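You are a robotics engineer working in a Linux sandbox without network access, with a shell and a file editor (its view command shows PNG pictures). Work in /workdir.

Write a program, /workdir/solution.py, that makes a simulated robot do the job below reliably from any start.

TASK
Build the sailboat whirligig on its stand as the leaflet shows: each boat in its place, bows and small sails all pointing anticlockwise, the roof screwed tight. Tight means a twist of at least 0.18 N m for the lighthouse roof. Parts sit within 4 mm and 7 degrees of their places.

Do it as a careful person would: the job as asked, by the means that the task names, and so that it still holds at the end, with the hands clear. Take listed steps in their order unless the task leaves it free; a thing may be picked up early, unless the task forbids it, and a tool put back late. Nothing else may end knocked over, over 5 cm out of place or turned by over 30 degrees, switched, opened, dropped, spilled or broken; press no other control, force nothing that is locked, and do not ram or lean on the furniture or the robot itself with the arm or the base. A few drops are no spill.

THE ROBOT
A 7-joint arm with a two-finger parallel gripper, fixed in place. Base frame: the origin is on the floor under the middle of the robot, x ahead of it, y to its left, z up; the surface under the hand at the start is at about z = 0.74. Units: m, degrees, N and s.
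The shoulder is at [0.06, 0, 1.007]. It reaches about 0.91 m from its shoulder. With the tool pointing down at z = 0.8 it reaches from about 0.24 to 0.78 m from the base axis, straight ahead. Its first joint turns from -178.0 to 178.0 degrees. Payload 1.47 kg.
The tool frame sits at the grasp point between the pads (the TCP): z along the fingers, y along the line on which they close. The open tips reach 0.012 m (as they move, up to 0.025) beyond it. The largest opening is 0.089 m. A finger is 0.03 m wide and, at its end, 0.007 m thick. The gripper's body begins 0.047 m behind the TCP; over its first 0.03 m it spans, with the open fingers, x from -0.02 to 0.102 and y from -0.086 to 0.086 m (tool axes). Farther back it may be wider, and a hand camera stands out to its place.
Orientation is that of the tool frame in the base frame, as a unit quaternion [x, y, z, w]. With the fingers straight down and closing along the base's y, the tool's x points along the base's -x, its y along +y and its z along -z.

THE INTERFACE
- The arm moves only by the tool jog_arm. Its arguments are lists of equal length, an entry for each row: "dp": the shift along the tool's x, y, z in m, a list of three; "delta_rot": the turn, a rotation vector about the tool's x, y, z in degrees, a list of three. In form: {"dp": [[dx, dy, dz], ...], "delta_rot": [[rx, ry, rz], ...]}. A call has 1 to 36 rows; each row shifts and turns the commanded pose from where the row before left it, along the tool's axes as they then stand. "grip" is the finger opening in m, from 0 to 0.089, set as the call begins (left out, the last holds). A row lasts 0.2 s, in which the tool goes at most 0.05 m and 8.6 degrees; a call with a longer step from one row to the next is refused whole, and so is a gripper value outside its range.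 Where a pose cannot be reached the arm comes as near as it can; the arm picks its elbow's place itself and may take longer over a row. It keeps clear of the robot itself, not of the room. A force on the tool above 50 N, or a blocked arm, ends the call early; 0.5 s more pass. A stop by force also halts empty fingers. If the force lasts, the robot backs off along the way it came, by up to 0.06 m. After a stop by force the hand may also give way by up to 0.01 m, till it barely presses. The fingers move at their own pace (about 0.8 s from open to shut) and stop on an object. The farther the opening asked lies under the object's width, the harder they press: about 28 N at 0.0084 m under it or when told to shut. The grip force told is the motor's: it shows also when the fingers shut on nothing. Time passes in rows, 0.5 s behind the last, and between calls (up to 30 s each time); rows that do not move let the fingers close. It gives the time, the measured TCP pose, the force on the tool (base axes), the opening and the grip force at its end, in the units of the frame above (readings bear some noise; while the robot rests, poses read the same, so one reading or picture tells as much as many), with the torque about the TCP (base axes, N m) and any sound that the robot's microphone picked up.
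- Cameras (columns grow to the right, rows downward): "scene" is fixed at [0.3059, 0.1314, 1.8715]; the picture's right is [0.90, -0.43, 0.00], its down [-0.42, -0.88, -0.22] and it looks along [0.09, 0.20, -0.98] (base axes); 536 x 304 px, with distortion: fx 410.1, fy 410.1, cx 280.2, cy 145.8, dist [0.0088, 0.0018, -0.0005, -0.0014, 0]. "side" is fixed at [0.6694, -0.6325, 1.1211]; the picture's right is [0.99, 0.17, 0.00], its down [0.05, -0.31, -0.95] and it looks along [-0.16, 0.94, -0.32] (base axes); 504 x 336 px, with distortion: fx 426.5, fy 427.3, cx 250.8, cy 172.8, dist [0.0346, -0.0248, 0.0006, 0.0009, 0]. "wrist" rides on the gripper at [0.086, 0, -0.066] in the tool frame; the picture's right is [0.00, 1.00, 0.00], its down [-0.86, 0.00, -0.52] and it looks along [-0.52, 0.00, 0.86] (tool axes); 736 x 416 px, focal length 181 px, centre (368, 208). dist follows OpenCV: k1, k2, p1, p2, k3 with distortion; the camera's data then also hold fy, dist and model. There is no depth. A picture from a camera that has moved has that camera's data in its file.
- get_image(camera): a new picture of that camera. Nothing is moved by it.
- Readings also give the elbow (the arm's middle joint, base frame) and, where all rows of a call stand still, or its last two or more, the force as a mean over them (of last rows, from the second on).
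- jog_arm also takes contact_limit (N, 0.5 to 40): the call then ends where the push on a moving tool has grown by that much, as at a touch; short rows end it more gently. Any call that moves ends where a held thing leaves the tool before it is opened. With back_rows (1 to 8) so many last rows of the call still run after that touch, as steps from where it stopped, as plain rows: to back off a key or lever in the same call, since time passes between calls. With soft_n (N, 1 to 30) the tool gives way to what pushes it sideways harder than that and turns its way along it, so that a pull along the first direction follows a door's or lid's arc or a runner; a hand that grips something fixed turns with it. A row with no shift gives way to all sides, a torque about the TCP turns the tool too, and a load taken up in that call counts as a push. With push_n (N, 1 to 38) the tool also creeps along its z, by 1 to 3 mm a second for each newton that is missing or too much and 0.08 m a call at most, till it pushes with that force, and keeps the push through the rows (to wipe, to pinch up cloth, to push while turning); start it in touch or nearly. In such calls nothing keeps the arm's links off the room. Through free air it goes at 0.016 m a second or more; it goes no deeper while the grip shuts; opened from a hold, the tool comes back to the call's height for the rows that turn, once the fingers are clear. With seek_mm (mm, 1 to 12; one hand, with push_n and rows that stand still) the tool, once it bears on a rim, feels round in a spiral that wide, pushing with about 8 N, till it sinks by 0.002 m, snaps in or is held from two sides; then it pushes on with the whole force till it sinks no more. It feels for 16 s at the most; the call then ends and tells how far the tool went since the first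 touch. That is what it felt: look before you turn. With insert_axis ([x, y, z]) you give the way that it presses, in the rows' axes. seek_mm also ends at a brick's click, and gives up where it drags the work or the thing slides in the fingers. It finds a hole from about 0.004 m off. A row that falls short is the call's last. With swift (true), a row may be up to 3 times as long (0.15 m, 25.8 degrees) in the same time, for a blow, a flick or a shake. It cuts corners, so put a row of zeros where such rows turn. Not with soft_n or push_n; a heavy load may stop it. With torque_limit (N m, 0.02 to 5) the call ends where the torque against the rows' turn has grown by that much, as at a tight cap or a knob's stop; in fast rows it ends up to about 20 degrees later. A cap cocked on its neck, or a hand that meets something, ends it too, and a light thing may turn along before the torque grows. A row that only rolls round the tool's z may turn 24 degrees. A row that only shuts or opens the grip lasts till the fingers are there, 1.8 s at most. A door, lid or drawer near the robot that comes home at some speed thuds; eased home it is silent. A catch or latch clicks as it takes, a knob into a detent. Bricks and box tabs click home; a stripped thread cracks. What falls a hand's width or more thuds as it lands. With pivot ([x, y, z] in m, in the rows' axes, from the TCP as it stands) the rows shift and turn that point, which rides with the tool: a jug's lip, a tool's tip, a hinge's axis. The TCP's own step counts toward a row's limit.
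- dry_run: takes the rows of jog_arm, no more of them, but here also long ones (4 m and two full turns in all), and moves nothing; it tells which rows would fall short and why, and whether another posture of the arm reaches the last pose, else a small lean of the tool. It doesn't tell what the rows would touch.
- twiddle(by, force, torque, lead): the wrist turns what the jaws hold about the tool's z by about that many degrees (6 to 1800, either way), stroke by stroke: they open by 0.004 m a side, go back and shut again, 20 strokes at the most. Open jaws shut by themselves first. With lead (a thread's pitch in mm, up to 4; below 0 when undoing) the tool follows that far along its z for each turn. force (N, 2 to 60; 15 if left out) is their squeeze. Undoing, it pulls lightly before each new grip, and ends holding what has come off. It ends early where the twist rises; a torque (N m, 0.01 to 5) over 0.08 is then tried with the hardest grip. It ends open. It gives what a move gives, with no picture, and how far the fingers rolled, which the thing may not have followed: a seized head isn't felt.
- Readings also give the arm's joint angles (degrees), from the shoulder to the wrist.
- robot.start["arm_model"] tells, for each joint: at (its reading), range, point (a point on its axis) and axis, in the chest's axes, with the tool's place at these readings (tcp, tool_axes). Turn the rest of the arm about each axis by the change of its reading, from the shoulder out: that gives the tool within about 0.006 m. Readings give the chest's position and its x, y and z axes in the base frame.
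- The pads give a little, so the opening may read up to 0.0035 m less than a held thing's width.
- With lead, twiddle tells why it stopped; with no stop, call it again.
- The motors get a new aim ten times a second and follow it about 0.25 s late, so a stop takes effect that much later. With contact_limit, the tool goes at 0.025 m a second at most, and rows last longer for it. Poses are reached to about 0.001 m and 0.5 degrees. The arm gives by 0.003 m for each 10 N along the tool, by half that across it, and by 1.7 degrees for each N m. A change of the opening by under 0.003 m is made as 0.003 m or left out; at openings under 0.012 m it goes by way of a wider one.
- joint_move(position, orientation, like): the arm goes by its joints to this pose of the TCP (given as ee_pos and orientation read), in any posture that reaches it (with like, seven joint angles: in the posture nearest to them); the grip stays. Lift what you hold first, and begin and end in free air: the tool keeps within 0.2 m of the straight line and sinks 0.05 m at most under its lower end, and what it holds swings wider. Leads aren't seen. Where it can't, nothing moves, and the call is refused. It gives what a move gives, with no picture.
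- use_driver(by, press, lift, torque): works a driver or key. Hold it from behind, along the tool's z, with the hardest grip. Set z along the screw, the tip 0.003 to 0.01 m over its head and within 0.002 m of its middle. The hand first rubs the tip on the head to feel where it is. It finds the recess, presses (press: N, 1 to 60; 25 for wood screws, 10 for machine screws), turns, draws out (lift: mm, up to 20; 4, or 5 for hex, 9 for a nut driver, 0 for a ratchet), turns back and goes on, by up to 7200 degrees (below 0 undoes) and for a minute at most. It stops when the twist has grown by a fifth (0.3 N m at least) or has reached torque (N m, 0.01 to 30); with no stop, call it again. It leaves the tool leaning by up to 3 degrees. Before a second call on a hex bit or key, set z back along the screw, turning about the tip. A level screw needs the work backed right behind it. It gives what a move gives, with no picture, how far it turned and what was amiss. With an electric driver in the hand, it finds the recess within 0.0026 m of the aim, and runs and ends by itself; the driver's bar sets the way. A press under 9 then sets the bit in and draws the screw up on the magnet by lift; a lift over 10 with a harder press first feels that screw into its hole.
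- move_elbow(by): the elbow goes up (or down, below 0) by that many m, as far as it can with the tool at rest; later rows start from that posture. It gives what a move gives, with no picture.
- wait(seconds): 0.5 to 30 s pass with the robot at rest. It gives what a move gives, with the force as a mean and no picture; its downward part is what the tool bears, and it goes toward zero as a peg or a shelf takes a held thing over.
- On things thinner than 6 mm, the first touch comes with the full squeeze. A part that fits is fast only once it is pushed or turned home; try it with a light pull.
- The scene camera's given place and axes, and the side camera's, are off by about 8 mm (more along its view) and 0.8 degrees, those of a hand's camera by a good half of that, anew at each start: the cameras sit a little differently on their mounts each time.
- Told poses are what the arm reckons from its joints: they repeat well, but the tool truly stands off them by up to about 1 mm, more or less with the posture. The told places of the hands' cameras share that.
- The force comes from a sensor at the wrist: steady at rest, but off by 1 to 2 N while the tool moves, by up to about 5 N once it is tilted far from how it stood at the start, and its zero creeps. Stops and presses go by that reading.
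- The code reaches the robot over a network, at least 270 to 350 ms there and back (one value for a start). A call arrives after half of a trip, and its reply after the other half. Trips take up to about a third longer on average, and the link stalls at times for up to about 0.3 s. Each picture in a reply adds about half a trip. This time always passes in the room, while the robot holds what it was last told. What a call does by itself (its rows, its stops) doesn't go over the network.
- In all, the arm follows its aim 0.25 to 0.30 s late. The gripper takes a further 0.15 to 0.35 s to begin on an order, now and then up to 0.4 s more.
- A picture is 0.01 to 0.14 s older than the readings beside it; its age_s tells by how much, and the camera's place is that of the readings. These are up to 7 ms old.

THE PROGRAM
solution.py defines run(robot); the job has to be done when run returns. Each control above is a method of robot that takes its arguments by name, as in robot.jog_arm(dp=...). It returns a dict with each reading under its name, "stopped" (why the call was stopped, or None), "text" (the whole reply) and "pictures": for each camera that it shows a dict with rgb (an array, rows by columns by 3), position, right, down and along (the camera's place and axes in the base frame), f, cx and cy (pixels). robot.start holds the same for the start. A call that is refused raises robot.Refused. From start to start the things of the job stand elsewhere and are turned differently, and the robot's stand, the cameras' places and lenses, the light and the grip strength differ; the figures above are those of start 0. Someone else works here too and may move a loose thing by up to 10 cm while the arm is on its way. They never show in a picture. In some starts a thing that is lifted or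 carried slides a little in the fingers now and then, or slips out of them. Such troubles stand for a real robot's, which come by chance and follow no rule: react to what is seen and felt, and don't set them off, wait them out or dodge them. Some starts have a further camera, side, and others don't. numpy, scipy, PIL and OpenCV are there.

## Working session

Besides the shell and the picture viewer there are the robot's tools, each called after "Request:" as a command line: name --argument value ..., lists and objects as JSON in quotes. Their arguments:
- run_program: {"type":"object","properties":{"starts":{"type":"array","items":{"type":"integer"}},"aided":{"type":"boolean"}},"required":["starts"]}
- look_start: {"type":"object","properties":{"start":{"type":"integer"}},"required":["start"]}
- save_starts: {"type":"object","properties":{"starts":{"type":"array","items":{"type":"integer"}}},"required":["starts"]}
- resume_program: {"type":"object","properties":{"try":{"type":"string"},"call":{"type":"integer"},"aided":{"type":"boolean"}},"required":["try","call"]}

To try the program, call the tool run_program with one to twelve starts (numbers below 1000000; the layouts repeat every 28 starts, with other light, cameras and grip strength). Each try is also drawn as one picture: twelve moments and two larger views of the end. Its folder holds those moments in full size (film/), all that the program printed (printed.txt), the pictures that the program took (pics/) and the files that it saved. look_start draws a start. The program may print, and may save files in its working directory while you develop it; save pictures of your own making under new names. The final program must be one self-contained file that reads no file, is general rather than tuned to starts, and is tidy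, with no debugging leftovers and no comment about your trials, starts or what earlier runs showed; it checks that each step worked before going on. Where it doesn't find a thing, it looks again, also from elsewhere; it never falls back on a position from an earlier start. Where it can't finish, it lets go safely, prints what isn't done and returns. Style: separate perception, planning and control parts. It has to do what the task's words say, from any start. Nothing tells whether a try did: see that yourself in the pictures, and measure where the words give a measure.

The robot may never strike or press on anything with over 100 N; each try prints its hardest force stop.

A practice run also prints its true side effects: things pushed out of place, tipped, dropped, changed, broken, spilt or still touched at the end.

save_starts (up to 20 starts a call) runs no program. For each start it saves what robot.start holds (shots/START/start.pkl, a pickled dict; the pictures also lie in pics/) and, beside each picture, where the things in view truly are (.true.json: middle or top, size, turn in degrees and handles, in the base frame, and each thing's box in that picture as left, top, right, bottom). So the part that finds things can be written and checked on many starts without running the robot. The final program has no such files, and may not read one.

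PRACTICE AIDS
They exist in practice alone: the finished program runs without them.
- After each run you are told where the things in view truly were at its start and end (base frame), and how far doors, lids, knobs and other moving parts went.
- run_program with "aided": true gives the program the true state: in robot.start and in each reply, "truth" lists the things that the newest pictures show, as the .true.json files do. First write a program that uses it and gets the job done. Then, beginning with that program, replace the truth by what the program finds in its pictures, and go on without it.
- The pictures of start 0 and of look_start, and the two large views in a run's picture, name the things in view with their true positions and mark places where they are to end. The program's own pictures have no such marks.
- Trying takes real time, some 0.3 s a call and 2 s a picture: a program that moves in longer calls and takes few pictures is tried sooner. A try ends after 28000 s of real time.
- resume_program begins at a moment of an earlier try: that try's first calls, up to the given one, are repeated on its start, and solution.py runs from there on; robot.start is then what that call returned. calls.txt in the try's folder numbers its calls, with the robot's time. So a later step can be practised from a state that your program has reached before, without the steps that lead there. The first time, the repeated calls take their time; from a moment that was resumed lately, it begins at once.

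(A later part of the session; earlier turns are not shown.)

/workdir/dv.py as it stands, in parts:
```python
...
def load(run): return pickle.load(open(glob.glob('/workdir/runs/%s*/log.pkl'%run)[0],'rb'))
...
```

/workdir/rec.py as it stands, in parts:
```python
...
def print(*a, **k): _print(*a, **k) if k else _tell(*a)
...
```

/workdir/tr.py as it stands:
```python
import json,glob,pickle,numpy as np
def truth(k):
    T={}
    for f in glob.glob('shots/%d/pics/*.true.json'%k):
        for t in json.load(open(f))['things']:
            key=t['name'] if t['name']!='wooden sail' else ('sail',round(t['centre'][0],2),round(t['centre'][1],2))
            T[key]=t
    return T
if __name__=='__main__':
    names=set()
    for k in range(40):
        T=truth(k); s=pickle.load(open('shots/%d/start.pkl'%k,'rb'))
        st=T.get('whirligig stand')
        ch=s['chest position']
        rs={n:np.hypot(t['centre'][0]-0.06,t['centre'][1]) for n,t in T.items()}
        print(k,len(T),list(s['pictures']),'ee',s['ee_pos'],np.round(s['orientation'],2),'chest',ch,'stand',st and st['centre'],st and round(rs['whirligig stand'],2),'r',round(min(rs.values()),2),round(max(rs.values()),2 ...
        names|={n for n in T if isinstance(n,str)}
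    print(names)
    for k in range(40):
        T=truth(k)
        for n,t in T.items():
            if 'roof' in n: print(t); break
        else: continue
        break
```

```bash
cd /workdir && cat src/50_arm.py src/60_job.py
```

```text
# ======================================================================================
# Control
# ======================================================================================

def spiral(spacing, rings):
    """Steps (x, y) that lead from the middle outward over the points of a hexagonal grid."""
    corners = [spacing * turn("z", angle)[:2, 0] for angle in range(0, 420, 60)]
    places = [np.zeros(2)] + [(ring - along) * corners[side] + along * corners[side + 1]
                              for ring in range(1, rings + 1) for side in range(6) for along in range(ring)]
    return np.diff(places, axis=0)


class Arm:
    """Moves the hand and reads its senses. Each move starts from the pose last read."""

    MAX_ROWS = 36

    def __init__(self, robot):
        self.robot, self.camera = robot, HandCamera()
        self._read(robot.start)

    def _read(self, reply):
        self.tool = make_pose(Rotation.from_quat(reply["orientation"]).as_matrix(), reply["ee_pos"])
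        self.opening, self.angles = reply["gripper_width"], np.array(reply["joint angles"])

    def _order(self, control, **arguments):
        """Calls one of the robot's controls; gives the reason if it is stopped."""
        try:
            reply = control(**arguments)
        except self.robot.Refused as refusal:
            raise Trouble(f"the robot refused a move ({refusal})") from refusal
        self._read(reply)
        return reply.get("stopped")

    def look(self):
        view = View(self.robot.get_image(camera="wrist")["pictures"]["wrist"], self.camera, self.opening)
        self.tool = view.tool
        return view

    def _jog(self, poses, step=0.04, pause=1, **options):
        """Goes through the poses in straight lines; gives the reason if it is stopped on the way."""
        rows = []
        for start, end in zip([self.tool] + poses, poses):
            offset, rotation = end[:3, 3] - start[:3, 3], rotation_between(start, end)
            count = int(max(np.linalg.norm(offset) / step, np.linalg.norm(rotation) / 8)) + 1
            for done in np.arange(count) / count:
                axes = start[:3, :3] @ Rotation.from_rotvec(done * rotation, degrees=True).as_matrix()
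                rows.append(np.r_[offset @ axes, rotation] / count)
        rows = np.array(rows + [np.zeros(6)] * pause)
        for chunk in np.array_split(rows, -(-len(rows) // self.MAX_ROWS)):
            stopped = self._order(self.robot.jog_arm, dp=chunk[:, :3].tolist(), delta_rot=chunk[:, 3:].tolist(),
                                  **options)
            if stopped:
                return stopped
        return None

    def move(self, poses, step=0.04):
        """Goes through the poses in free air."""
        stopped = self._jog(poses, step)
        if stopped or (poses and has_moved(self.tool, poses[-1], 0.012, 4)):
            raise Trouble(stopped or "the hand didn't get to where it was sent")

    def rise(self, height):
        self.move([shift(z=height) @ self.tool], step=0.02)

    def feel(self, pose, force=4, step=0.01):
        """Goes to a pose slowly; tells whether it touched something first."""
        stopped = self._jog([pose], step, contact_limit=force)
        if "as was asked" in (stopped or ""):
            return True
        if stopped or has_moved(self.tool, pose):
            raise Trouble(stopped or "the hand didn't get to where it was sent")
        return False

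    def lower(self, height):
        """Goes straight down to a height, the last of the way very gently, unless it touches first."""
        goal = shift(z=height - self.tool[2, 3]) @ self.tool
        if not self.feel(shift(z=0.013) @ goal):
            self.feel(goal, 3, 2 * MM)

    def rest(self):
        self._order(self.robot.wait, seconds=1)

    def set_jaws(self, opening):
        self._jog([], pause=2, grip=opening)

    def set_posture(self, tool, angles):
        """Goes to a pose by the joints; tells whether it got there."""
        try:
            return not self._order(self.robot.joint_move, position=tool[:3, 3].tolist(), like=angles.tolist(),
                                   orientation=Rotation.from_matrix(tool[:3, :3]).as_quat().tolist())
        except Trouble:
            return False

    def raise_elbow(self):
        """Brings the elbow back up if it has wandered to the side."""
        if abs(self.angles[2]) > 30 and self.angles[1] > 12:
            self._order(self.robot.move_elbow, by=0.2)

    def work_down(self, height):
        """Lowers a held part to a height; where it catches, taps round until it goes on."""
        ledge, steps = np.inf, None
        while self.feel(shift(z=height - 1.5 * MM - self.tool[2, 3]) @ self.tool, 3, 2 * MM):
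            if self.tool[2, 3] < height + 2 * MM:
                break
            if self.tool[2, 3] < ledge - 2.5 * MM:
                ledge, steps = self.tool[2, 3], iter(spiral(0.8 * MM, 2))
            step = next(steps, None)
            if step is None:
                break
            self.move([shift(z=2 * MM) @ self.tool, shift(*step, 2 * MM) @ self.tool])

    def screw(self, torque):
        """Turns what is between the jaws by one turn at most; tells whether it got tight."""
        stopped = self._order(self.robot.twiddle, by=360, force=25, torque=torque, lead=1.25)
        return "torque asked" in (stopped or "")


# ======================================================================================
# The job
# ======================================================================================

def survey_pose(direction, distance, height=1.08, tilt=25):
    return polar(direction, distance, height) @ turn("y", -tilt) @ FINGERS_DOWN


SURVEY_ROUNDS = [
    [survey_pose(direction, 0.42) for direction in (-50, -15, 20, 55, 90)]
    + [survey_pose(direction, 0.68) for direction in (85, 59, 33, 7, -19, -45)],
    [survey_pose(direction, 0.55, 1.06, 10) for direction in range(-60, 110, 20)]
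    + [survey_pose(direction, 0.74, 1.06, 35) for direction in range(98, -70, -26)],
]


class Builder:
    """Carries out the leaflet's steps, and checks each by eye or by feel."""

    TRIES = 4
    TIGHT = 0.3     # N m, with room to spare over what the task asks

    def __init__(self, robot):
        self.arm, self.scene = Arm(robot), Scene()
        self.kinematics = Kinematics(robot.start)
        self.planner = Planner(self.kinematics, self.scene)
        self.width = 0.0
        self.calibrated = self.roof_tight = False

    # ---- Getting about

    def travel(self, goal):
        route = self.planner.route(self.arm.tool, goal, self.arm.opening)
        if not route:
            raise Trouble("there is no clear way for the hand")
        self.arm.move(route)
        self.arm.raise_elbow()

    def back_off(self, height):
        self.arm.move(self.planner.climb(self.arm.tool, self.arm.tool[2, 3] + height), step=0.02)

    def take_up_posture(self):
        """Brings the arm from whatever posture it has to one with the elbow up."""
        self.arm.rise(1.12 - self.arm.tool[2, 3])
        for pose in SURVEY_ROUNDS[0]:
            pose = shift(z=0.04) @ pose
            if self.arm.set_posture(pose, self.kinematics.solve(pose)):
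                return

    # ---- Looking

    def look_from(self, pose):
        self.travel(self.planner.within_reach(pose))
        return self.arm.look()

    def look_round(self, point, height, yaws=(-135, -45, 45, 135)):
        """Views of a point from all sides."""
        above = upright(*point[:2], height, bearing(point))
        poses = [above @ turn("z", yaw) @ FINGERS_DOWN for yaw in yaws]
        return [self.look_from(self.planner.viewpoint(pose, self.arm.opening, 0.0, -0.03)) for pose in poses]

    def survey(self, find_parts):
        """Looks the table over until find_parts has found all that was missing; gives the views."""
        self.take_up_posture()
        self.arm.set_jaws(Planner.WIDEST)
        views = []
        for poses in SURVEY_ROUNDS:
            views += [self.look_from(pose) for pose in poses]
            self.arm.camera.grey = table_grey(views)
            find_parts(views)
            if not self.scene.missing():
                break
        return views

    def get_bearings(self):
        """Finds the parts and the table, and how the camera sits from close looks at the stand."""
        self.scene.bodies.clear()
        views = self.survey(self.scene.take_stock)
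        stand = self.part(STAND)
        for yaws in ((-135, -45, 45, 135), (150, 60, -30, -120)):
            if self.scene.calibrate(self.look_round(stand.middle, 0.945, yaws), views):
                break
        self.scene.map_table(views)
        self.calibrated = True

    def study(self, kind, point):
        """Looks at a point from all sides for a part of a kind; gives the part as it lies, or None."""
        return self.scene.make_out(kind, point, self.look_round(point, point[2] + 0.11))

    def track_down(self, views):
        """Checks on all that was known, and follows up where missing parts may have got to."""
        self.scene.review(views)
        for kind in self.scene.missing():
            for point in self.scene.leads(kind, views) if kind.grips else ():
                if self.study(kind, point):
                    break

    def part(self, kind):
        if not self.scene.the(kind):
            raise Trouble(f"the {kind.name} is nowhere to be seen")
        return self.scene.the(kind)

    # ---- Handling a part

    def reach_for(self, body, grasp):
        """Brings the open jaws round a part; tells False, with the hand above, if it has been moved."""
        before, hold = body.pose, inverse(body.pose) @ grasp.tool
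        self.arm.set_jaws(grasp.opening)
        if not self.scene.sight(body, [self.look_from(shift(z=Planner.HOVER) @ grasp.tool)]):
            self.scene.forget(body)
            raise Trouble(f"the {body.kind.name} isn't where it was")
        if has_moved(before, body.pose):
            return False
        before = body.pose
        self.arm.move([shift(z=Planner.HOVER) @ before @ hold])
        if self.arm.feel(before @ hold):
            self.scene.forget(body)
            raise Trouble(f"the hand touched something on its way to the {body.kind.name}")
        if self.scene.sight(body, [self.arm.look()]) and not has_moved(before, body.pose, 4 * MM):
            return True
        self.arm.rise(Planner.HOVER)
        return False

    def shut_on(self, grip):
        self.width = grip.width
        self.arm.set_jaws(max(grip.width - 12 * MM, 0.0))

    def holding(self):
        return abs(self.arm.opening - self.width) < min(4 * MM, 0.6 * self.width)

    def take(self, body, choose_grasp):
        """Picks a part up with the grasp that choose_grasp gives; tells False if it gives none."""
        for _ in range(self.TRIES):
            grasp, before = choose_grasp(), body.pose
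            if not grasp:
                return False
            if self.reach_for(body, grasp):
                break
        else:
            self.scene.forget(body)
            raise Trouble(f"the {body.kind.name} is seen at another place each time")
        way_out = self.planner.way_out(body)
        self.shut_on(grasp.grip)
        seen = self.scene.seize(body, self.arm.look(), inverse(before) @ grasp.tool)
        if not (self.holding() and (seen or grasp.grip.makeshift)):
            self.arm.set_jaws(grasp.opening)
            self.scene.forget(body)
            raise Trouble(f"the jaws didn't shut well on the {body.kind.name}")
        if way_out.any():
            self.arm.rise(5 * MM)
            self.arm.feel(shift(*way_out) @ self.arm.tool)
        self.back_off(Planner.HOVER)
        return True

    def open_jaws(self):
        """Opens the jaws a little and lifts the hand off the part."""
        self.arm.set_jaws(self.width + 10 * MM)
        self.back_off(self.planner.clear_height(self.arm.tool, self.arm.opening, 0.02))

    def let_go(self, pose, joint=None):
        """Lets the held part come to rest at a pose."""
        body = self.scene.held
        body.pose, body.held, body.joint = pose, False, joint
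        self.open_jaws()

    def set_down(self):
        """Puts the held part on the nearest free spot of the table, or else right below the hand."""
        body, spot = self.scene.held, self.planner.free_spot(self.width, self.arm.tool)
        if spot is not None:
            self.travel(shift(z=Planner.HOVER) @ spot)
        bottom = body.shape.bottom(self.arm.tool @ body.pose)
        tips = lowest_point(hand_boxes(self.width + 10 * MM), self.arm.tool)
        down = shift(z=TABLE_Z - bottom) @ self.arm.tool
        self.arm.lower(down[2, 3] + max(bottom - tips, -5 * MM))
        pose = down @ body.pose
        self.let_go(upright(*pose[:2, 3], TABLE_Z, heading(pose)) if tilt_of(pose) < 5 else pose)

    def put_away(self):
        """Puts the held part where it is easy to take up again."""
        slot = self.planner.free_slot(self.width) if self.scene.held.kind is SAIL else None
        if slot:
            self.insert(slot)
        else:
            self.set_down()

    def relocate(self, body):
        """Moves a part to where it is easy to take up; gives it as it lies then."""
        if not self.take(body, lambda: self.planner.parking(body)):
            self.scene.forget(body)
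            raise Trouble(f"the {body.kind.name} can't be taken up where it lies")
        self.put_away()
        if tilt_of(body.pose) > 5:
            self.scene.forget(body)
            if not (found := self.study(body.kind, body.middle)):
                raise Trouble(f"the {body.kind.name} didn't stay where it was put")
            return found
        return body

    def fetch(self, body, joint):
        """Takes a part up so that it can be fitted, by way of a better place if need be."""
        for _ in range(self.TRIES):
            if self.take(body, lambda: self.planner.fitting(body, joint)):
                return
            body = self.relocate(body)
        raise Trouble(f"the {body.kind.name} can't be brought to its place")

    def line_up(self, joint):
        """Looks at the held part and its seat from close by; gives the pose that the part is to take."""
        body = self.scene.held
        for _ in range(self.TRIES):
            before, held = self.scene.seat(joint), body.pose
            tool = self.planner.placing(self.scene.seats(joint), joint.depth, inverse(held),
                                        self.width, self.planner.obstacles())[1]
            if tool is None:
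                raise Trouble(f"the {body.kind.name} can't be fitted the way it is held")
            view = self.look_from(self.planner.viewpoint(shift(z=joint.depth) @ tool, self.arm.opening, 0.035))
            seat = self.scene.sight_seat(joint, [view])
            if seat is None:
                raise Trouble(f"the {joint.base.name} isn't where it was")
            if not self.scene.sight_held(view):
                raise Trouble(f"the {body.kind.name} isn't seen between the fingers")
            if not has_moved(before, self.scene.seat(joint)) and not has_moved(held, body.pose):
                return seat @ inverse(before) @ tool @ held
        raise Trouble(f"the {joint.base.name} is seen at another place each time")

    def insert(self, joint):
        """Brings the held part down onto its seat, or as near as the hand can go, and lets go."""
        body, seat = self.scene.held, self.line_up(joint)
        seated = seat @ inverse(body.pose)
        mouth = shift(z=joint.depth) @ seated
        self.arm.move([shift(z=0.02) @ mouth, shift(z=0.02) @ mouth, shift(z=6 * MM) @ mouth], step=0.02)
        self.arm.work_down(seated[2, 3] + self.planner.clear_height(seated, self.width + 10 * MM, MM))
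        if self.arm.tool[2, 3] > mouth[2, 3] - min(joint.depth / 2, 7 * MM):
            raise Trouble(f"the {body.kind.name} didn't go onto the {joint.base.name}")
        self.let_go(self.scene.seat(joint) if joint.base is STAND else seat, joint)

    def height_on_seat(self, body):
        """Looks at a fitted part, from all sides if need be; gives how far it stands above its seat."""
        def measure(views):
            self.scene.sight(self.scene.foundation(body), views)
            return self.scene.sight_mounted(body, views)

        height = None
        if gap(self.arm.tool, body.pose) < 0.06:
            height = measure([self.look_from(self.planner.viewpoint(self.arm.tool, self.arm.opening, 0.06))])
        if height is None:
            height = measure(self.look_round(body.middle, body.middle[2] + 0.11))
        if height is None:
            self.scene.forget(body)
            raise Trouble(f"the {body.kind.name} isn't seen on its seat")
        return height

    def square(self, body, height):
        """Shuts the jaws on a part that stands proud of its seat, which squares it, and works it down."""
        seat = body.pose
        body.pose = shift(z=height) @ seat
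        grasp = self.planner.squaring(body)
        body.pose = seat
        if grasp:
            self.arm.set_jaws(grasp.opening)
            self.travel(shift(z=Planner.HOVER) @ grasp.tool)
            if not self.arm.feel(grasp.tool):
                self.shut_on(grasp.grip)
                self.arm.work_down(grasp.tool[2, 3] - min(height, 15 * MM))
            self.open_jaws()

    # ---- The steps

    def make_room(self):
        """Settles how the cross is to stand, and moves parts away that it would cover."""
        stand = self.part(STAND)
        stand.pose = upright(*stand.pose[:3, 3], self.planner.cross_heading())
        for body in self.planner.in_the_way():
            self.relocate(body)

    def mount(self, joint, part=None):
        """Fits a part at a joint unless it is there already, and sees that it has gone home."""
        if not self.scene.at(joint):
            self.fetch(part or self.part(joint.kind), joint)
            self.insert(joint)
        body = self.scene.at(joint)
        for _ in range(self.TRIES):
            height = 0.0 if body.checked else self.height_on_seat(body)
            if height < Scene.HOME:
                body.checked = True
                return
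            self.square(body, height)
        raise Trouble(f"the {body.kind.name} hasn't gone all the way down")

    def screw_roof(self):
        roof, grip = self.part(ROOF), ROOF.grips[0]
        above = upright(*roof.pose[:3, 3], bearing(roof.pose[:3, 3]))
        tool = above @ hand_on(grip_frame(grip, above), grip.width, 0)
        self.arm.set_jaws(grip.width + 12 * MM)
        self.travel(shift(z=0.04) @ tool)
        self.arm.feel(tool)
        for _ in range(8):
            tight = self.arm.screw(self.TIGHT)
            self.arm.move([shift(z=max(self.arm.tool[2, 3] - tool[2, 3], -4 * MM)) @ tool])
            if tight:
                break
        self.arm.rise(0.05)
        if not tight or self.height_on_seat(roof) > -2.5 * MM:
            raise Trouble("the roof isn't screwed down")
        roof.pose, self.roof_tight = shift(z=-5 * MM) @ roof.pose, True

    def mount_sails(self):
        for joint in filter(self.scene.at, SAIL_JOINTS):
            self.mount(joint)
        while joints := [joint for joint in SAIL_JOINTS if not self.scene.at(joint)]:
            if not self.scene.spare_sails():
                raise Trouble("a sail is nowhere to be seen")
            self.mount(*self.planner.next_sail(joints))

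    def assemble(self):
        """Carries out all steps that are still open, in the leaflet's order, and looks the result over."""
        for joint in ROD_JOINTS:
            if joint.kind is TEAL_ARM and not self.scene.at(joint):
                self.make_room()
            self.mount(joint)
        if not self.roof_tight:
            self.screw_roof()
        for joint in HULL_JOINTS:
            self.mount(joint)
        self.mount_sails()
        self.scene.review(self.look_round(self.part(STAND).middle, 1.0))
        if self.open_steps():
            raise Trouble("a part is no longer seen in its place")

    def open_steps(self):
        steps = [f"{joint.kind.name} on the {joint.base.name}" for joint in LEAFLET_JOINTS
                 if not (self.scene.at(joint) and self.scene.at(joint).checked)]
        return steps + ["screwing the roof tight"] * (not self.roof_tight)

    def withdraw(self):
        """Puts down whatever the hand holds and takes it up and away from the work."""
        self.arm.rest()
        if self.scene.held and not self.holding():
            self.scene.forget(self.scene.held)
        self.back_off(Planner.HOVER)
        if self.scene.held:
            try:
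                self.put_away()
            except Trouble:
                self.back_off(0.03)
                self.set_down()
        self.travel(survey_pose(bearing(self.arm.tool[:3, 3]), 0.42, 1.12))

    def build(self):
        """Builds the whirligig. After trouble it looks the table over anew and goes on from there."""
        failures = Counter()
        while max(failures.values(), default=0) <= self.TRIES:
            try:
                if failures:
                    self.withdraw()
                if self.calibrated:
                    self.survey(self.track_down)
                else:
                    self.get_bearings()
                self.assemble()
                break
            except Trouble as trouble:
                print(f"Trouble: {trouble}.")
                failures[len(self.open_steps())] += 1
        with suppress(Trouble):
            self.withdraw()


def run(robot):
    builder = Builder(robot)
    builder.build()
    for step in builder.open_steps():
        print(f"Not done: {step}.")
```

```bash
cd /workdir && cat rec.py lg.py fk.py build.py; free -m; nproc; ls runs | tail -12; df -h /workdir | tail -1
```

```text
# ---- development recorder
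import pickle as _pk, time as _time, traceback as _tb
np.set_printoptions(suppress=True, precision=3, linewidth=200)
_JOINTS = [None] + RACK_JOINTS + LEAFLET_JOINTS; _OUT = open('trace.txt', 'w'); _TRUE = {}
_LOG = []; _B = []; _N = [0, 0.0]; _LAST = {}
def _snap():
    s = _B[0].scene
    return dict(bodies=[(b.kind.name, b.pose.copy(), b.held, _JOINTS.index(b.joint)) for b in s.bodies], error=_B[0].arm.camera.error.copy(), grey=_B[0].arm.camera.grey.copy(), table=s.table, clutter=s.clutter, seen=s.held_as_seen)
def _say(*a): _print('%4d %6.1f' % tuple(_N), *a, file=_OUT, flush=True)
import builtins; _print = builtins.print
def _tell(*a): _say(*a); _print('%4d' % _N[0], *a)
def _truth(T):
    for t in T or ():
        c = np.array(t['centre']); n = t['name']
        if 'sail' in n: continue
        if n in _TRUE and np.linalg.norm(c - _TRUE[n][0]) > 0.004 and not any(n.split()[0] == k.split()[0] and n.split()[-1] == k.split()[-1] for k in _TRUE[n][2] | _HANDLED): _tell('MOVED', n, _TRUE[n][0], c, _TRUE[n][1], t['yaw'], t['tilt'])
        _TRUE[n] = c, t['yaw'], set()
    h = _B[0].scene.held
    if h:
        p = apply(_B[0].arm.tool @ h.pose, h.shape.middle); near = min(T or [], key=lambda t: np.linalg.norm(t['centre'] - p), default=None)
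        if near and np.linalg.norm(near['centre'] - p) < 0.05: _say('   true held', near['name'], ((near['centre'] - p) @ _B[0].arm.tool[:3, :3] / MM).round(1), near['tilt'])
_HANDLED = set()
class _Robot:
    def __init__(s, r): s._r = r; s.start = r.start; s.Refused = r.Refused
    def __getattr__(s, n):
        def call(**kw):
            if _B[0].scene.held: _HANDLED.add(_B[0].scene.held.kind.name)
            rep = getattr(s._r, n)(**kw); _N[0] += 1; _N[1] = rep.get('time_s', _N[1])
            if n == 'get_image':
                _truth(rep.get('truth'))
                _LOG.append(dict(call=_N[0], opening=_B[0].arm.opening, stack=[f.name for f in _tb.extract_stack() if f.name[0] != '_' and f.name not in ('call', 'look', 'wrapped', 'run', '<module>')][-4:], truth=rep.get('truth'), pic={k: v for k, v in rep['pictures'][kw['camera']].items() if k != 'rgb'}, **_snap()))
            else:
                _LAST.update(rep)
                st = rep.get('stopped')
                if st and 'as much as was asked' not in st and n != 'twiddle': _tell('STOP', n, st)
                if n != 'jog_arm' or (st and 'as much as was asked' not in st): _say('  .', n, st, np.round(rep['joint angles']).astype(int), rep['gripper_width'], rep['ee_pos'])
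                extra = [l for l in rep['text'].split('\n') if l.split(':')[0] not in ('time_s', 'ee_pos', 'orientation', 'force', 'ft_torque', 'gripper_width', 'grasp_force', 'joint angles', 'elbow', 'chest position', 'chest axes', 'fingers rolled', 'strokes') and not l.startswith(('stopped', 'mean force', 'joints allow'))]
                if extra and n != 'move_elbow': _say('  !', extra)
            return rep
        return call
def _trace(cls, name, after):
    f = getattr(cls, name)
    def wrapped(self, *a, **k):
        before = {b: b.pose for b in _B[0].scene.bodies}
        r = f(self, *a, **k); after(self, a, r, before); return r
    setattr(cls, name, wrapped)
def _d(p, q): return '%s %s' % (((q - p)[:3, 3] / MM).round(1), np.degrees(Rotation.from_matrix(q[:3, :3] @ p[:3, :3].T).as_rotvec()).round(1))
_trace(Scene, 'sight', lambda s, a, r, B: len(a[1]) == 1 and _say(' sight', a[0].kind.name, r, _d(B[a[0]], a[0].pose), '%.2f %.2f' % (support(a[0], a[1], s.bodies), colour_match(a[0], a[1], s.bodies))))
def _close(s, a, r, B):
    _say(' closely', a[0].kind.name, None if r is None else _d(a[0].pose, r) + ' %.2f' % support(Body(a[0].kind, r), a[1], s.without(a[0])))
_trace(Scene, 'sight_closely', _close)
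_trace(Scene, 'sight_mounted', lambda s, a, r, B: _say(' mounted', a[0].kind.name, r if r is None else round(r / MM, 1), 'yaw %.1f' % heading(s.the(STAND).pose)))
_trace(Scene, 'seize', lambda s, a, r, B: _say(' seize', a[0].kind.name, r, 'off', _d(inverse(a[2]), inverse(a[1].tool) @ B[a[0]]), 'bias', _d(a[0].pose, s.held_as_seen), 'w', _B[0].arm.opening, 'tilt %.0f' % (180 - tilt_of(a[1].tool)), np.round(_B[0].arm.angles).astype(int)))
def _held(s, a, r, B):
    m, p = s.pose_in_hand([s.held_as_seen], a[0], IN_HAND); (_tell if has_moved(B[s.held], s.held.pose, 1.5 * MM, 1.5) else _say)(' held', r, _d(B[s.held], s.held.pose), 'free', _d(s.held_as_seen, p), '%.2f' % m, np.round(_B[0].arm.angles).astype(int))
_trace(Scene, 'sight_held', _held)
_trace(Planner, 'in_the_way', lambda s, a, r, B: _say('in the way', [k.kind.name for k in r], 'yaw', heading(s.scene.the(STAND).pose)))
_trace(Builder, 'get_bearings', lambda s, a, r, B: _say('cal', np.degrees(s.arm.camera.error[:3]), s.arm.camera.error[3:] / MM, [k.name for k in s.scene.missing()]))
_trace(Builder, 'set_down', lambda s, a, r, B: _say('set down'))
_fe = Arm.feel; _TAPS = []
def _feel(self, *a, **k):
    r = _fe(self, *a, **k); _TAPS.append(self.tool[2, 3]); return r
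Arm.feel = _feel
_wd = Arm.work_down
def _work_down(self, height):
    _TAPS.clear(); _wd(self, height); _say(' down taps', len(_TAPS), ((np.array(_TAPS) - height) / MM).round(1), 'F', _LAST['force'])
Arm.work_down = _work_down
def print(*a, **k): _print(*a, **k) if k else _tell(*a)
_lg = Builder.let_go
def _let_go(self, pose, joint=None):
    _say(' let go', _d(pose, self.arm.tool @ self.scene.held.pose) if self.scene.held.kind.symmetry == 360 else (((self.arm.tool @ self.scene.held.pose) - pose)[:3, 3] / MM).round(1), 'F', _LAST['force']); _lg(self, pose, joint)
Builder.let_go = _let_go
_init = Builder.__init__
def _init2(self, robot): _B.append(self); _init(self, robot)
Builder.__init__ = _init2
_run = run
def run(robot):
    t0 = _time.time()
    try: _run(_Robot(robot))
    except Exception: _say(_tb.format_exc()); _print(_tb.format_exc()[-120:])
    _LOG.append(dict(call=_N[0], **_snap())); _pk.dump(_LOG, open('log.pkl', 'wb')); _say('END cpu %.0f real %.0f' % (_time.process_time(), _time.time() - t0))
from dv import *
import json,sys,os
from PIL import Image
ALL={k.name:k for k in Scene.SEARCH_ORDER+[SAIL]}
LJ=[None]+RACK_JOINTS+LEAFLET_JOINTS
def rundir(r): return sorted(glob.glob('/workdir/runs/%s*'%r))[-1] if not os.path.isdir('/workdir/runs/'+r) else '/workdir/runs/'+r
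class Run:
    def __init__(s,r):
        s.d=rundir(r);s.L=pickle.load(open(s.d+'/log.pkl','rb'));s.k=int(s.d.split('start')[1].split('_')[0]);s.E={e['call']:e for e in s.L if 'pic' in e}
    def scene(s,e):
        S=Scene();S.table=e['table'];S.clutter=e['clutter'];S.held_as_seen=e['seen']
        for n,p,h,m in e['bodies']:
            S.bodies.append(Body(ALL[n],p,h,LJ[m]))
        return S
    def after(s,c): return s.scene(next(e for e in s.L if e['call']>c or 'pic' not in e))
    def before(s,c): return s.scene(s.E[c])
    def cam(s,e=None):
        e=e or s.L[-1];c=HandCamera();c.error=e['error'].copy();c.correction=twist(c.error);c.grey=e['grey'];return c
    def view(s,c,cam=None):
        e=s.E[c];p=dict(e['pic']);p['rgb']=np.array(Image.open(sorted(glob.glob(s.d+'/pics/*_wrist.png'),key=lambda f:int(f.split('/')[-1].split('_')[0]))[1+list(s.E).index(c)]).convert('RGB'));v=View(p,cam or s.cam(),e['opening']);v.rgb=p['rgb'];return v
    def ls(s):
        for c,e in s.E.items(): print(c,'/'.join(e['stack']),[n for n,p,h,m in e['bodies'] if h])
# planning-only rehearsal on true layouts
from sv import *
import tr
R0=Run('020_start4');TABLE=R0.L[-1]['table']
class FakeArm:
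    def __init__(s,b): s.b=b;s.tool=survey_pose(0,0.42);s.opening=0.088;s.camera=HandCamera();s.angles=np.zeros(7)
    def move(s,poses,step=0):
        for p in poses:
            if s.b.kinematics.solve(p) is None: s.b.notes.append('unreach r%.2f z%.2f'%(radius(p[:3,3]),p[2,3]));break
        if poses: s.tool=poses[-1]
    def rise(s,h): s.move([shift(z=h)@s.tool])
    def feel(s,p,*a,**k): s.move([p]);return False
    def set_jaws(s,o): s.opening=o if o>s.b.width or not s.b.width else s.b.width
    def raise_elbow(s): pass
    def rest(s): pass
    def look(s):
        v=type('V',(),{})();v.tool=s.tool;return v
    def work_down(s,h): s.move([shift(z=h-s.tool[2,3])@s.tool])
    def screw(s,t): return True
class FakeScene(Scene):
    def sight(s,b,v): return True
    def sight_seat(s,j,v): return s.seat(j)
    def sight_held(s,v): return True
    def sight_mounted(s,b,v): return -0.005 if b.kind is ROOF else 0
    def pose_in_hand(s,st,v,p): return 1,st[0]
    def review(s,v): pass
def scene_of(k):
    T=list(tr.truth(k).values());S=FakeScene();B=true_bodies(T);S.table=TABLE
    sails=[b for b in B if b.kind is SAIL];S.bodies=[b for b in B if b.kind is not SAIL]
    c=np.mean([b.pose[:3,3] for b in sails],0);S.bodies.append(Body(RACK,upright(c[0],c[1],TABLE_Z,heading(sails[0].pose)-90)))
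    S.bodies+=[Body(SAIL,S.seat(j),joint=j) for j in RACK_JOINTS]
    S.bodies.append(Body(LEAFLET,upright(1.5,0,TABLE_Z)))
    for b in S.bodies:
        if b.kind is not SAIL: b.pose[2,3]=TABLE_Z
    return S,len(sails)
def builder(k):
    b=Builder.__new__(Builder);b.notes=[];b.scene,n=scene_of(k);b.width=0
    b.kinematics=Kinematics(pickle.load(open('shots/%d/start.pkl'%k,'rb')));b.planner=Planner(b.kinematics,b.scene);b.arm=FakeArm(b)
    if n!=4: b.notes.append('sails %d'%n)
    if not b.scene.the(ROOF):
        r=Body(ROOF,inverse(hand_on(grip_frame(ROOF.grips[0],upright(0,0,TABLE_Z)),0.04,0)),held=True);b.scene.bodies.append(r)
        r.pose=b.planner.free_spot(0.04,shift(.4,-.3))@r.pose;r.held=False
    b.roof_tight=False
    rel=b.relocate
    def relocate(body): b.notes.append('reloc '+body.kind.name);return rel(body)
    b.relocate=relocate
    sz=b.scene.seize
    def seize(body,view,hold):
        t=180-tilt_of(view.tool)
        if t>25 or b.width==0.026: b.notes.append('%s t%.0f%s'%(body.kind.name[:7],t,'E'*(b.width==0.026)))
        return sz(body,view,hold)
    b.scene.seize=seize
    return b
def go(k):
    t0=time.time();b=builder(k)
    try: b.assemble();b.withdraw()
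    except Trouble as e: b.notes.append('TROUBLE '+repr(e))
    except Exception as e: import traceback;b.notes.append('EXC '+traceback.format_exc()[-400:])
    return '%d %s T%.0f'%(k,b.notes,time.time()-t0)
if __name__=='__main__':
    with Pool(2) as p:
        for o in p.imap(go,[int(a) for a in sys.argv[1:]] or range(28)): print(o,flush=True)
import sys,glob
parts=sorted(glob.glob('/workdir/src/*.py'))
extra=sys.argv[1:]
open('/workdir/solution.py','w').write(''.join(open(f).read() for f in parts+extra))
               total        used        free      shared  buff/cache   available
Mem:            3984         351        3606          13         250        3632
Swap:              0           0           0
2
020_start5
020_start6
021_start12
021_start4
022_start10
022_start13
022_start17
022_start18
022_start21
022_start24
022_start6
022_start7
/dev/vda        252G  3.2G   78G   4% /
```

```bash
cd /workdir && grep -n "twiddle" -A3 runs/022_start13/trace.txt | cut -c1-200 | tail -40; echo; tail -25 runs/022_start10/trace.txt | cut -c1-200; python3 -c "
import pickle
s=pickle.load(open('shots/0/start.pkl','rb'));print(s['arm_model']['range'])"
```

```text
100: 218  594.0   . twiddle None [ 30  25 -26  90  12  68 173] 0.0599 [0.6346, 0.0958, 0.9467]
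101- 219  597.1   ! ['out of reach, approached as far as the arm can: row 5 (row 5: joint 7 at its end (1 is at the shoulder); short by 0.0 m and 5.0 degrees)']
102- 219  597.1 Trouble: the hand didn't get to where it was sent.
103- 220  599.3   . wait None [  59   80 -108   85   81  108  175] 0.0599 [0.6344, 0.0945, 0.947]

 270  848.9  seize blue hull True off [ 0.9 -0.1 -0.7] [ 0.1 -0.   0.3] bias [-0.1 -0.2  0.1] [ 0.4 -0.   0. ] w 0.036 tilt 20 [-20   7 -11 143  -2  50  -6]
 273  860.5    true held blue boat hull [-0.2  0.1 -0.2] 0
 273  860.5  sight stand True [-0.  -0.1  0. ] [ 0.   0.  -0.1] 0.36 0.52
 273  860.5  closely white arm [ 0.1 -0.2  0. ] [0. 0. 0.] 0.87
 273  860.5  held True [ 0.1 -0.   0. ] [0. 0. 0.] free [-1.   0.   1.2] [-0.1 -0.4  0. ] 0.85 [-17  -8  37 140  21  29 149]
 283  882.8  down taps 5 [13.6 14.4 15.  14.2  0.1] F [-1.1, 0.8, 1.2]
 283  882.8  let go [ 0.2 -0.7  0.1] [-0.1  0.  -0. ] F [-1.1, 0.8, 1.2]
 285  886.7 Trouble: there is no clear way for the hand.
 286  903.5   . wait None [-13  -9  40 149  25  20 150] 0.0459 [0.4573, 0.1871, 0.8718]
 287  906.0 Trouble: there is no clear way for the hand.
 288  915.3   . wait None [-12 -18  37 145  27  33 149] 0.0459 [0.4574, 0.1872, 0.9321]
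 289  917.8 Trouble: there is no clear way for the hand.
 290  924.5   . wait None [-12 -24  34 139  26  45 150] 0.0459 [0.4572, 0.1874, 0.9919]
 291  927.5 Trouble: there is no clear way for the hand.
 292  932.3   . wait None [-13 -27  31 131  24  55 152] 0.0459 [0.4569, 0.1869, 1.0518]
 293  935.5 Trouble: there is no clear way for the hand.
 294  939.9   . wait None [-14 -27  29 121  22  65 153] 0.0459 [0.4577, 0.1872, 1.1116]
 296  951.1 Not done: blue hull on the white arm.
 296  951.1 Not done: orange hull on the teal arm.
 296  951.1 Not done: green hull on the white arm.
 296  951.1 Not done: sail on the red hull.
 296  951.1 Not done: sail on the blue hull.
 296  951.1 Not done: sail on the orange hull.
 296  951.1 Not done: sail on the green hull.
 296  951.1 END cpu 161 real 1047
[[-175.0, 175.0], [-116.0, 118.0], [-175.0, 175.0], [-3.0, 181.0], [-175.0, 175.0], [-95.0, 178.0], [-175.0, 175.0]]
```

```bash
cd /workdir && sed -n 1,400p runs/022_start17/trace.txt | tail -22 | cut -c1-200; cat runs/022_start17/printed.txt | tail -5; tail -3 runs/022_start17/calls.txt | cut -c1-200; grep -h END runs/022*/trace.txt; cat fk2.py
```

```text
 143  377.7    true held white tower piece [-0.   0.3 -0.4] 0
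 143  377.7  sight stand True [-0.4  0.7  0. ] [ 0.   0.  -0.1] 0.70 0.69
 143  377.7  closely stand [ 0.7 -0.   0. ] [0. 0. 0.] 0.77
 143  377.7  held True [-0.4  0.1  0. ] [0. 0. 0.] free [-0.  -0.2  0.1] [0.1 0.1 0. ] 0.93 [ 20 -13 -16 124  -4  68   3]
 146  392.4  down taps 1 [-2.4] F [0.4, -0.2, -0.3]
 146  392.4  let go [ 0.6 -0.3 27.6] F [0.4, -0.2, -0.3]
 150  398.9  sight stand True [ 0.2 -0.2 -0. ] [ 0.  0. -0.] 0.68 0.55
 150  398.9  mounted white tower piece -0.4 yaw -12.6
 153  406.9   . move_elbow None [-19  32 -27  98  17  54  -7] 0.0564 [0.4958, -0.385, 0.8437]
 154  406.9  sight black tower piece True [ 1.  -1.3  0. ] [0. 0. 0.] 0.81 0.66
 157  412.9  sight black tower piece True [ 0.6 -0.3  0. ] [0. 0. 0.] 0.80 0.62
 159  416.1  seize black tower piece True off [1.5 0.1 0.3] [0.3 0.1 0.3] bias [-1.1  0.   0.4] [ 0.3 -0.9 -0. ] w 0.0392 tilt 0 [-21  37 -24 100  20  47  -9]
 160  418.3 STOP jog_arm stopped in row 5: the held thing left the tool; the commanded pose is now the measured one
 160  418.3   . jog_arm stopped in row 5: the held thing left the tool; the commanded pose is now the measured one [-19  32 -26  99  16  54  -7] 0.0272 [0.4949, -0.3862, 0.842]
 160  418.3 Trouble: stopped in row 5: the held thing left the tool; the commanded pose is now the measured one.
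 161  420.2   . wait None [-19  32 -26  98  16  54  -7] 0.0272 [0.495, -0.3862, 0.8422]
 165  429.1   . joint_move None [-49 -30  -1 129  -1  56   0] 0.0272 [0.33, -0.3219, 1.12]
 178  455.8   . move_elbow None [ 59  24  34  79 -18  55   9] 0.088 [0.1183, 0.6777, 1.0801]
 189  480.8  mounted sail 0.1 yaw -12.6
 189  480.8  mounted sail 0.4 yaw -12.6
 189  480.8  mounted sail 0.1 yaw -12.6
 189  480.8  mounted sail -0.6 yaw -12.6
  40 MOVED brass bearing disc [ 0.553 -0.131  0.744] [ 0.525 -0.062  0.744] -79.0 -83.0 0
 160 STOP jog_arm stopped in row 5: the held thing left the tool; the commanded pose is now the measured one
 160 Trouble: stopped in row 5: the held thing left the tool; the commanded pose is now the measured one.
187 476.2 s get_image
188 480.8 s jog_arm
189 481.2 s get_image
 296  951.1 END cpu 161 real 1047
 229  616.4 END cpu 110 real 748
 577 1624.3 END cpu 233 real 1536
 455 1396.6 END cpu 275 real 1444
 305  894.9 END cpu 161 real 909
 620 1774.8 END cpu 234 real 1670
 487 1514.8 END cpu 248 real 1499
# rehearsal of the recovery of dropped parts (planning only)
from fk import *
def built(b,upto):
    S=b.scene;st=S.the(STAND);st.pose=upright(*st.pose[:3,3],b.planner.cross_heading())
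    for j in LEAFLET_JOINTS[:upto]:
        body=S.spare_sails()[0] if j.kind is SAIL else S.the(j.kind)
        body.joint=None;body.pose=S.seat(j);body.joint=j;body.checked=True
    b.roof_tight=True
def fall(kind,pose):
    rests=[np.eye(4),turn('x',180),turn('x',90),turn('x',-90)] if kind.symmetry else [np.eye(4),turn('x',180),turn('y',90),turn('y',-90)]
    if kind is SAIL: rests=[turn('x',90),turn('x',-90),np.eye(4)]
    if not kind.symmetry: pose=min(twins(kind,pose,1),key=lambda t:abs(t[2,1])+1e-3*(t[0,0]<0))
    c=apply(pose,kind.shape.middle)
    p=max((turn('z',y)@r for r in rests for y in range(0,360,3)),key=lambda p:np.trace(p[:3,:3].T@pose[:3,:3]))
    return shift(*(c-apply(p,kind.shape.middle))[:2],TABLE_Z-kind.shape.bottom(p))@p
def go(a):
    k,seed,what=a;t0=time.time();b=builder(k);rng=np.random.default_rng(seed+1000*k);S=b.scene
    n=12+rng.integers(4) if what=='sail' else int(rng.choice([1,2,3,4,6,8,9,10,11]));built(b,n);j=LEAFLET_JOINTS[n]
    body=S.spare_sails()[0] if j.kind is SAIL else S.the(j.kind);src=body.middle;dst=S.seat(j)[:3,3];body.joint=None;pts=b.planner.obstacles(body)
    for _ in range(300):
        u=rng.choice([0,0,rng.random(),1]);c=src*(1-u)+dst*u+rng.normal(0,0.05,3)
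        r=turn('x',rng.choice([90,-90])) if what=='sail' else turn('x',rng.choice([90,-90,180])) if what=='tumble' else np.eye(4)
        p=turn('z',rng.uniform(0,360))@r;body.pose=fall(body.kind,shift(*c)@p@shift(*-body.shape.middle))
        if body.shape.distance(body.pose,pts)>0.001 and S.inland(c)>0.05: break
    P0=body.pose;info='%s u%.1f r%.2f stand %.2f t%.0f'%(body.kind.name,u,radius(body.middle),gap(shift(*body.middle),S.the(STAND).pose),tilt_of(P0))
    sd=b.set_down;last=[]
    def set_down(): last[:]=[S.held];sd();b.notes.append('down t%.0f'%tilt_of(last[0].pose))
    b.set_down=set_down
    def study(kind,point):
        nb=Body(kind,fall(kind,last[0].pose))
        if kind in(LANTERN,) and tilt_of(nb.pose)>170: nb.pose=fall(kind,nb.pose@turn('x',180))
        S.bodies.append(nb);return nb
    b.study=study;ok='OK'
    try: b.mount(j,body)
    except Trouble as e: ok='FAIL '+str(e)
    except Exception as e: import traceback;ok='EXC '+repr(e)
    return '%d/%d %s %s %s T%.0f'%(k,seed,ok,info,b.notes,time.time()-t0)
if __name__=='__main__':
    what=sys.argv[1];A=[(k,s,what) for s in range(int(sys.argv[2])) for k in range(28)]
    with Pool(2) as p:
        for o in p.imap(go,A): print(o,flush=True)
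```

```bash
cd /workdir && grep -n "didn't go onto" -B9 -A12 runs/022_start6/trace.txt | cut -c1-190; echo; grep -n "didn't go onto" -B9 -A6 runs/022_start18/trace.txt | cut -c1-190
```

```text
176- 385 1207.6  sight rack True [ 0.1  0.  -0. ] [ 0.  0. -0.] 0.94 0.95
177- 385 1207.6  closely sail [ 0. -0.  0.] [0.  0.  0.3] 0.82
178- 385 1207.6  sight sail True [ 0.2 -0.  -0. ] [0.  0.  0.2] 0.82 0.81
179- 387 1211.0  seize sail True off [ 0.1 -0.9 -0.5] [ 0.2  0.1 -0.3] bias [ 0.  -1.2  0.1] [0.6 0.  0. ] w 0.026 tilt 20 [ 24  46  18  71 -22  46  19]
180- 390 1221.8    true held wooden sail [ 1.3 -1.9 -5.5] 2
181- 390 1221.8  sight stand True [0.1 1.5 0. ] [ 0.   0.  -0.1] 0.85 0.76
182- 390 1221.8  closely blue hull [0.2 0.7 0. ] [0.  0.  0.4] 0.90
183- 390 1221.8  held True [-1.3 -1.5 -0.8] [ 0.  -1.4 -0. ] free [ 1.8 -1.1 -2.6] [ 0.8 -0.2 -0. ] 0.75 [ 16 -27  16 141 -14  67  99]
184- 428 1292.6  down taps 19 [8.8 8.9 8.9 8.7 8.7 8.8 8.7 8.8 8.7 8.8 8.5 8.8 8.  7.4 7.3 7.8 7.9 8.7 8.8] F [-0.4, 0.4, 1.1]
185: 428 1292.6 Trouble: the sail didn't go onto the blue hull.
186- 429 1294.6   . wait None [ 12 -18  17 138 -18  61 100] 0.0256 [0.416, 0.1159, 0.9605]
187- 432 1303.3    true held wooden sail [ 1.2 -1.2 -4.6] 2
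188- 432 1303.3  sight rack True [-0.2  0.1  0. ] [0.  0.  0.1] 0.94 0.92
189- 432 1303.3  closely rack [-0.2  0.3  0. ] [ 0.   0.  -0.2] 0.96
190- 432 1303.3  held True [-0.1  0.   0. ] [0. 0. 0.] free [ 1.2 -1.  -3.1] [ 0.7 -0.8  0. ] 0.74 [ 18  36  20  85 -20  41  17]
191- 436 1316.5  down taps 2 [ 7.3 -1.4] F [-0.2, 0.7, 0.4]
192- 436 1316.5  let go [ 0.6 -0.9 -1.3] [-0.4  0.  -0.2] F [-0.2, 0.7, 0.4]
193- 441 1329.4   . joint_move None [-49 -30  -1 129   0  57   1] 0.0356 [0.3298, -0.3217, 1.1197]
194- 454 1360.3   . move_elbow None [ 60  25  33  79 -17  56   9] 0.0876 [0.1183, 0.6777, 1.0795]
195- 465 1388.8  mounted red hull 0.1 yaw 26.1
196- 465 1388.8  mounted blue hull -0.8 yaw 26.1
197- 465 1388.8  mounted green hull -0.5 yaw 26.1

224- 466 1313.8  sight rack True [-0.2  0.   0. ] [0. 0. 0.] 0.91 0.83
225- 466 1313.8  closely sail [ 0.7 -2.2  0. ] [ 0.   0.  -0.2] 0.84
226- 466 1313.8  sight sail True [ 0.6 -2.2  0. ] [ 0.   0.  -0.2] 0.84 0.41
227- 468 1317.2  seize sail True off [-2.9 -0.2 -0.1] [ 0.1 -0.2  0.3] bias [ 2.8 -0.1 -0. ] [0. 1. 0.] w 0.0048 tilt 0 [ 59  32  26  98 -17  54 -18]
228- 471 1325.1    true held wooden sail [ 3.2 -0.1 -1.3] 0
229- 471 1325.1  sight stand True [ 0.3 -0.1  0. ] [0.  0.  0.2] 0.79 0.54
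230- 471 1325.1  closely orange hull [0.3 0.1 0. ] [0.  0.  0.1] 0.89
231- 471 1325.1  held True [0.2 0.  0. ] [0. 0. 0.] free [ 0.1  0.1 -0.1] [ 0.1  0.  -0. ] 0.91 [ 30  -1  16 121   0  60 -42]
232- 509 1396.3  down taps 19 [13.6 13.5 13.6 13.6 13.5 13.6 13.5 13.6 13.5 13.3 13.7 13.5 13.5 13.6 12.9 12.4 11.9 11.9 12.7] F [-0.2, -0.8, 1.0]
233: 509 1396.3 Trouble: the sail didn't go onto the orange hull.
234- 510 1398.4   . wait None [ 32   1  19 123   0  56 -36] 0.0048 [0.3466, 0.3614, 0.9244]
235- 513 1407.1   . move_elbow None [ 56  17  37 113 -13  54 -10] 0.0048 [0.0563, 0.5182, 0.886]
236- 514 1407.1    true held wooden sail [ 1.9 -0.3 -0.6] 1
237- 514 1407.1  sight rack True [ 0.3 -0.1  0. ] [ 0.  0. -0.] 0.96 0.71
238- 514 1407.1  closely rack [ 0. -0.  0.] [ 0.  0. -0.] 0.96
239- 514 1407.1  held True [0.4 0.  0. ] [0. 0. 0.] free [-0.9  0.1 -0.2] [ 0.1 -0.6 -0. ] 0.94 [ 56  17  37 113 -13  54 -10]
```

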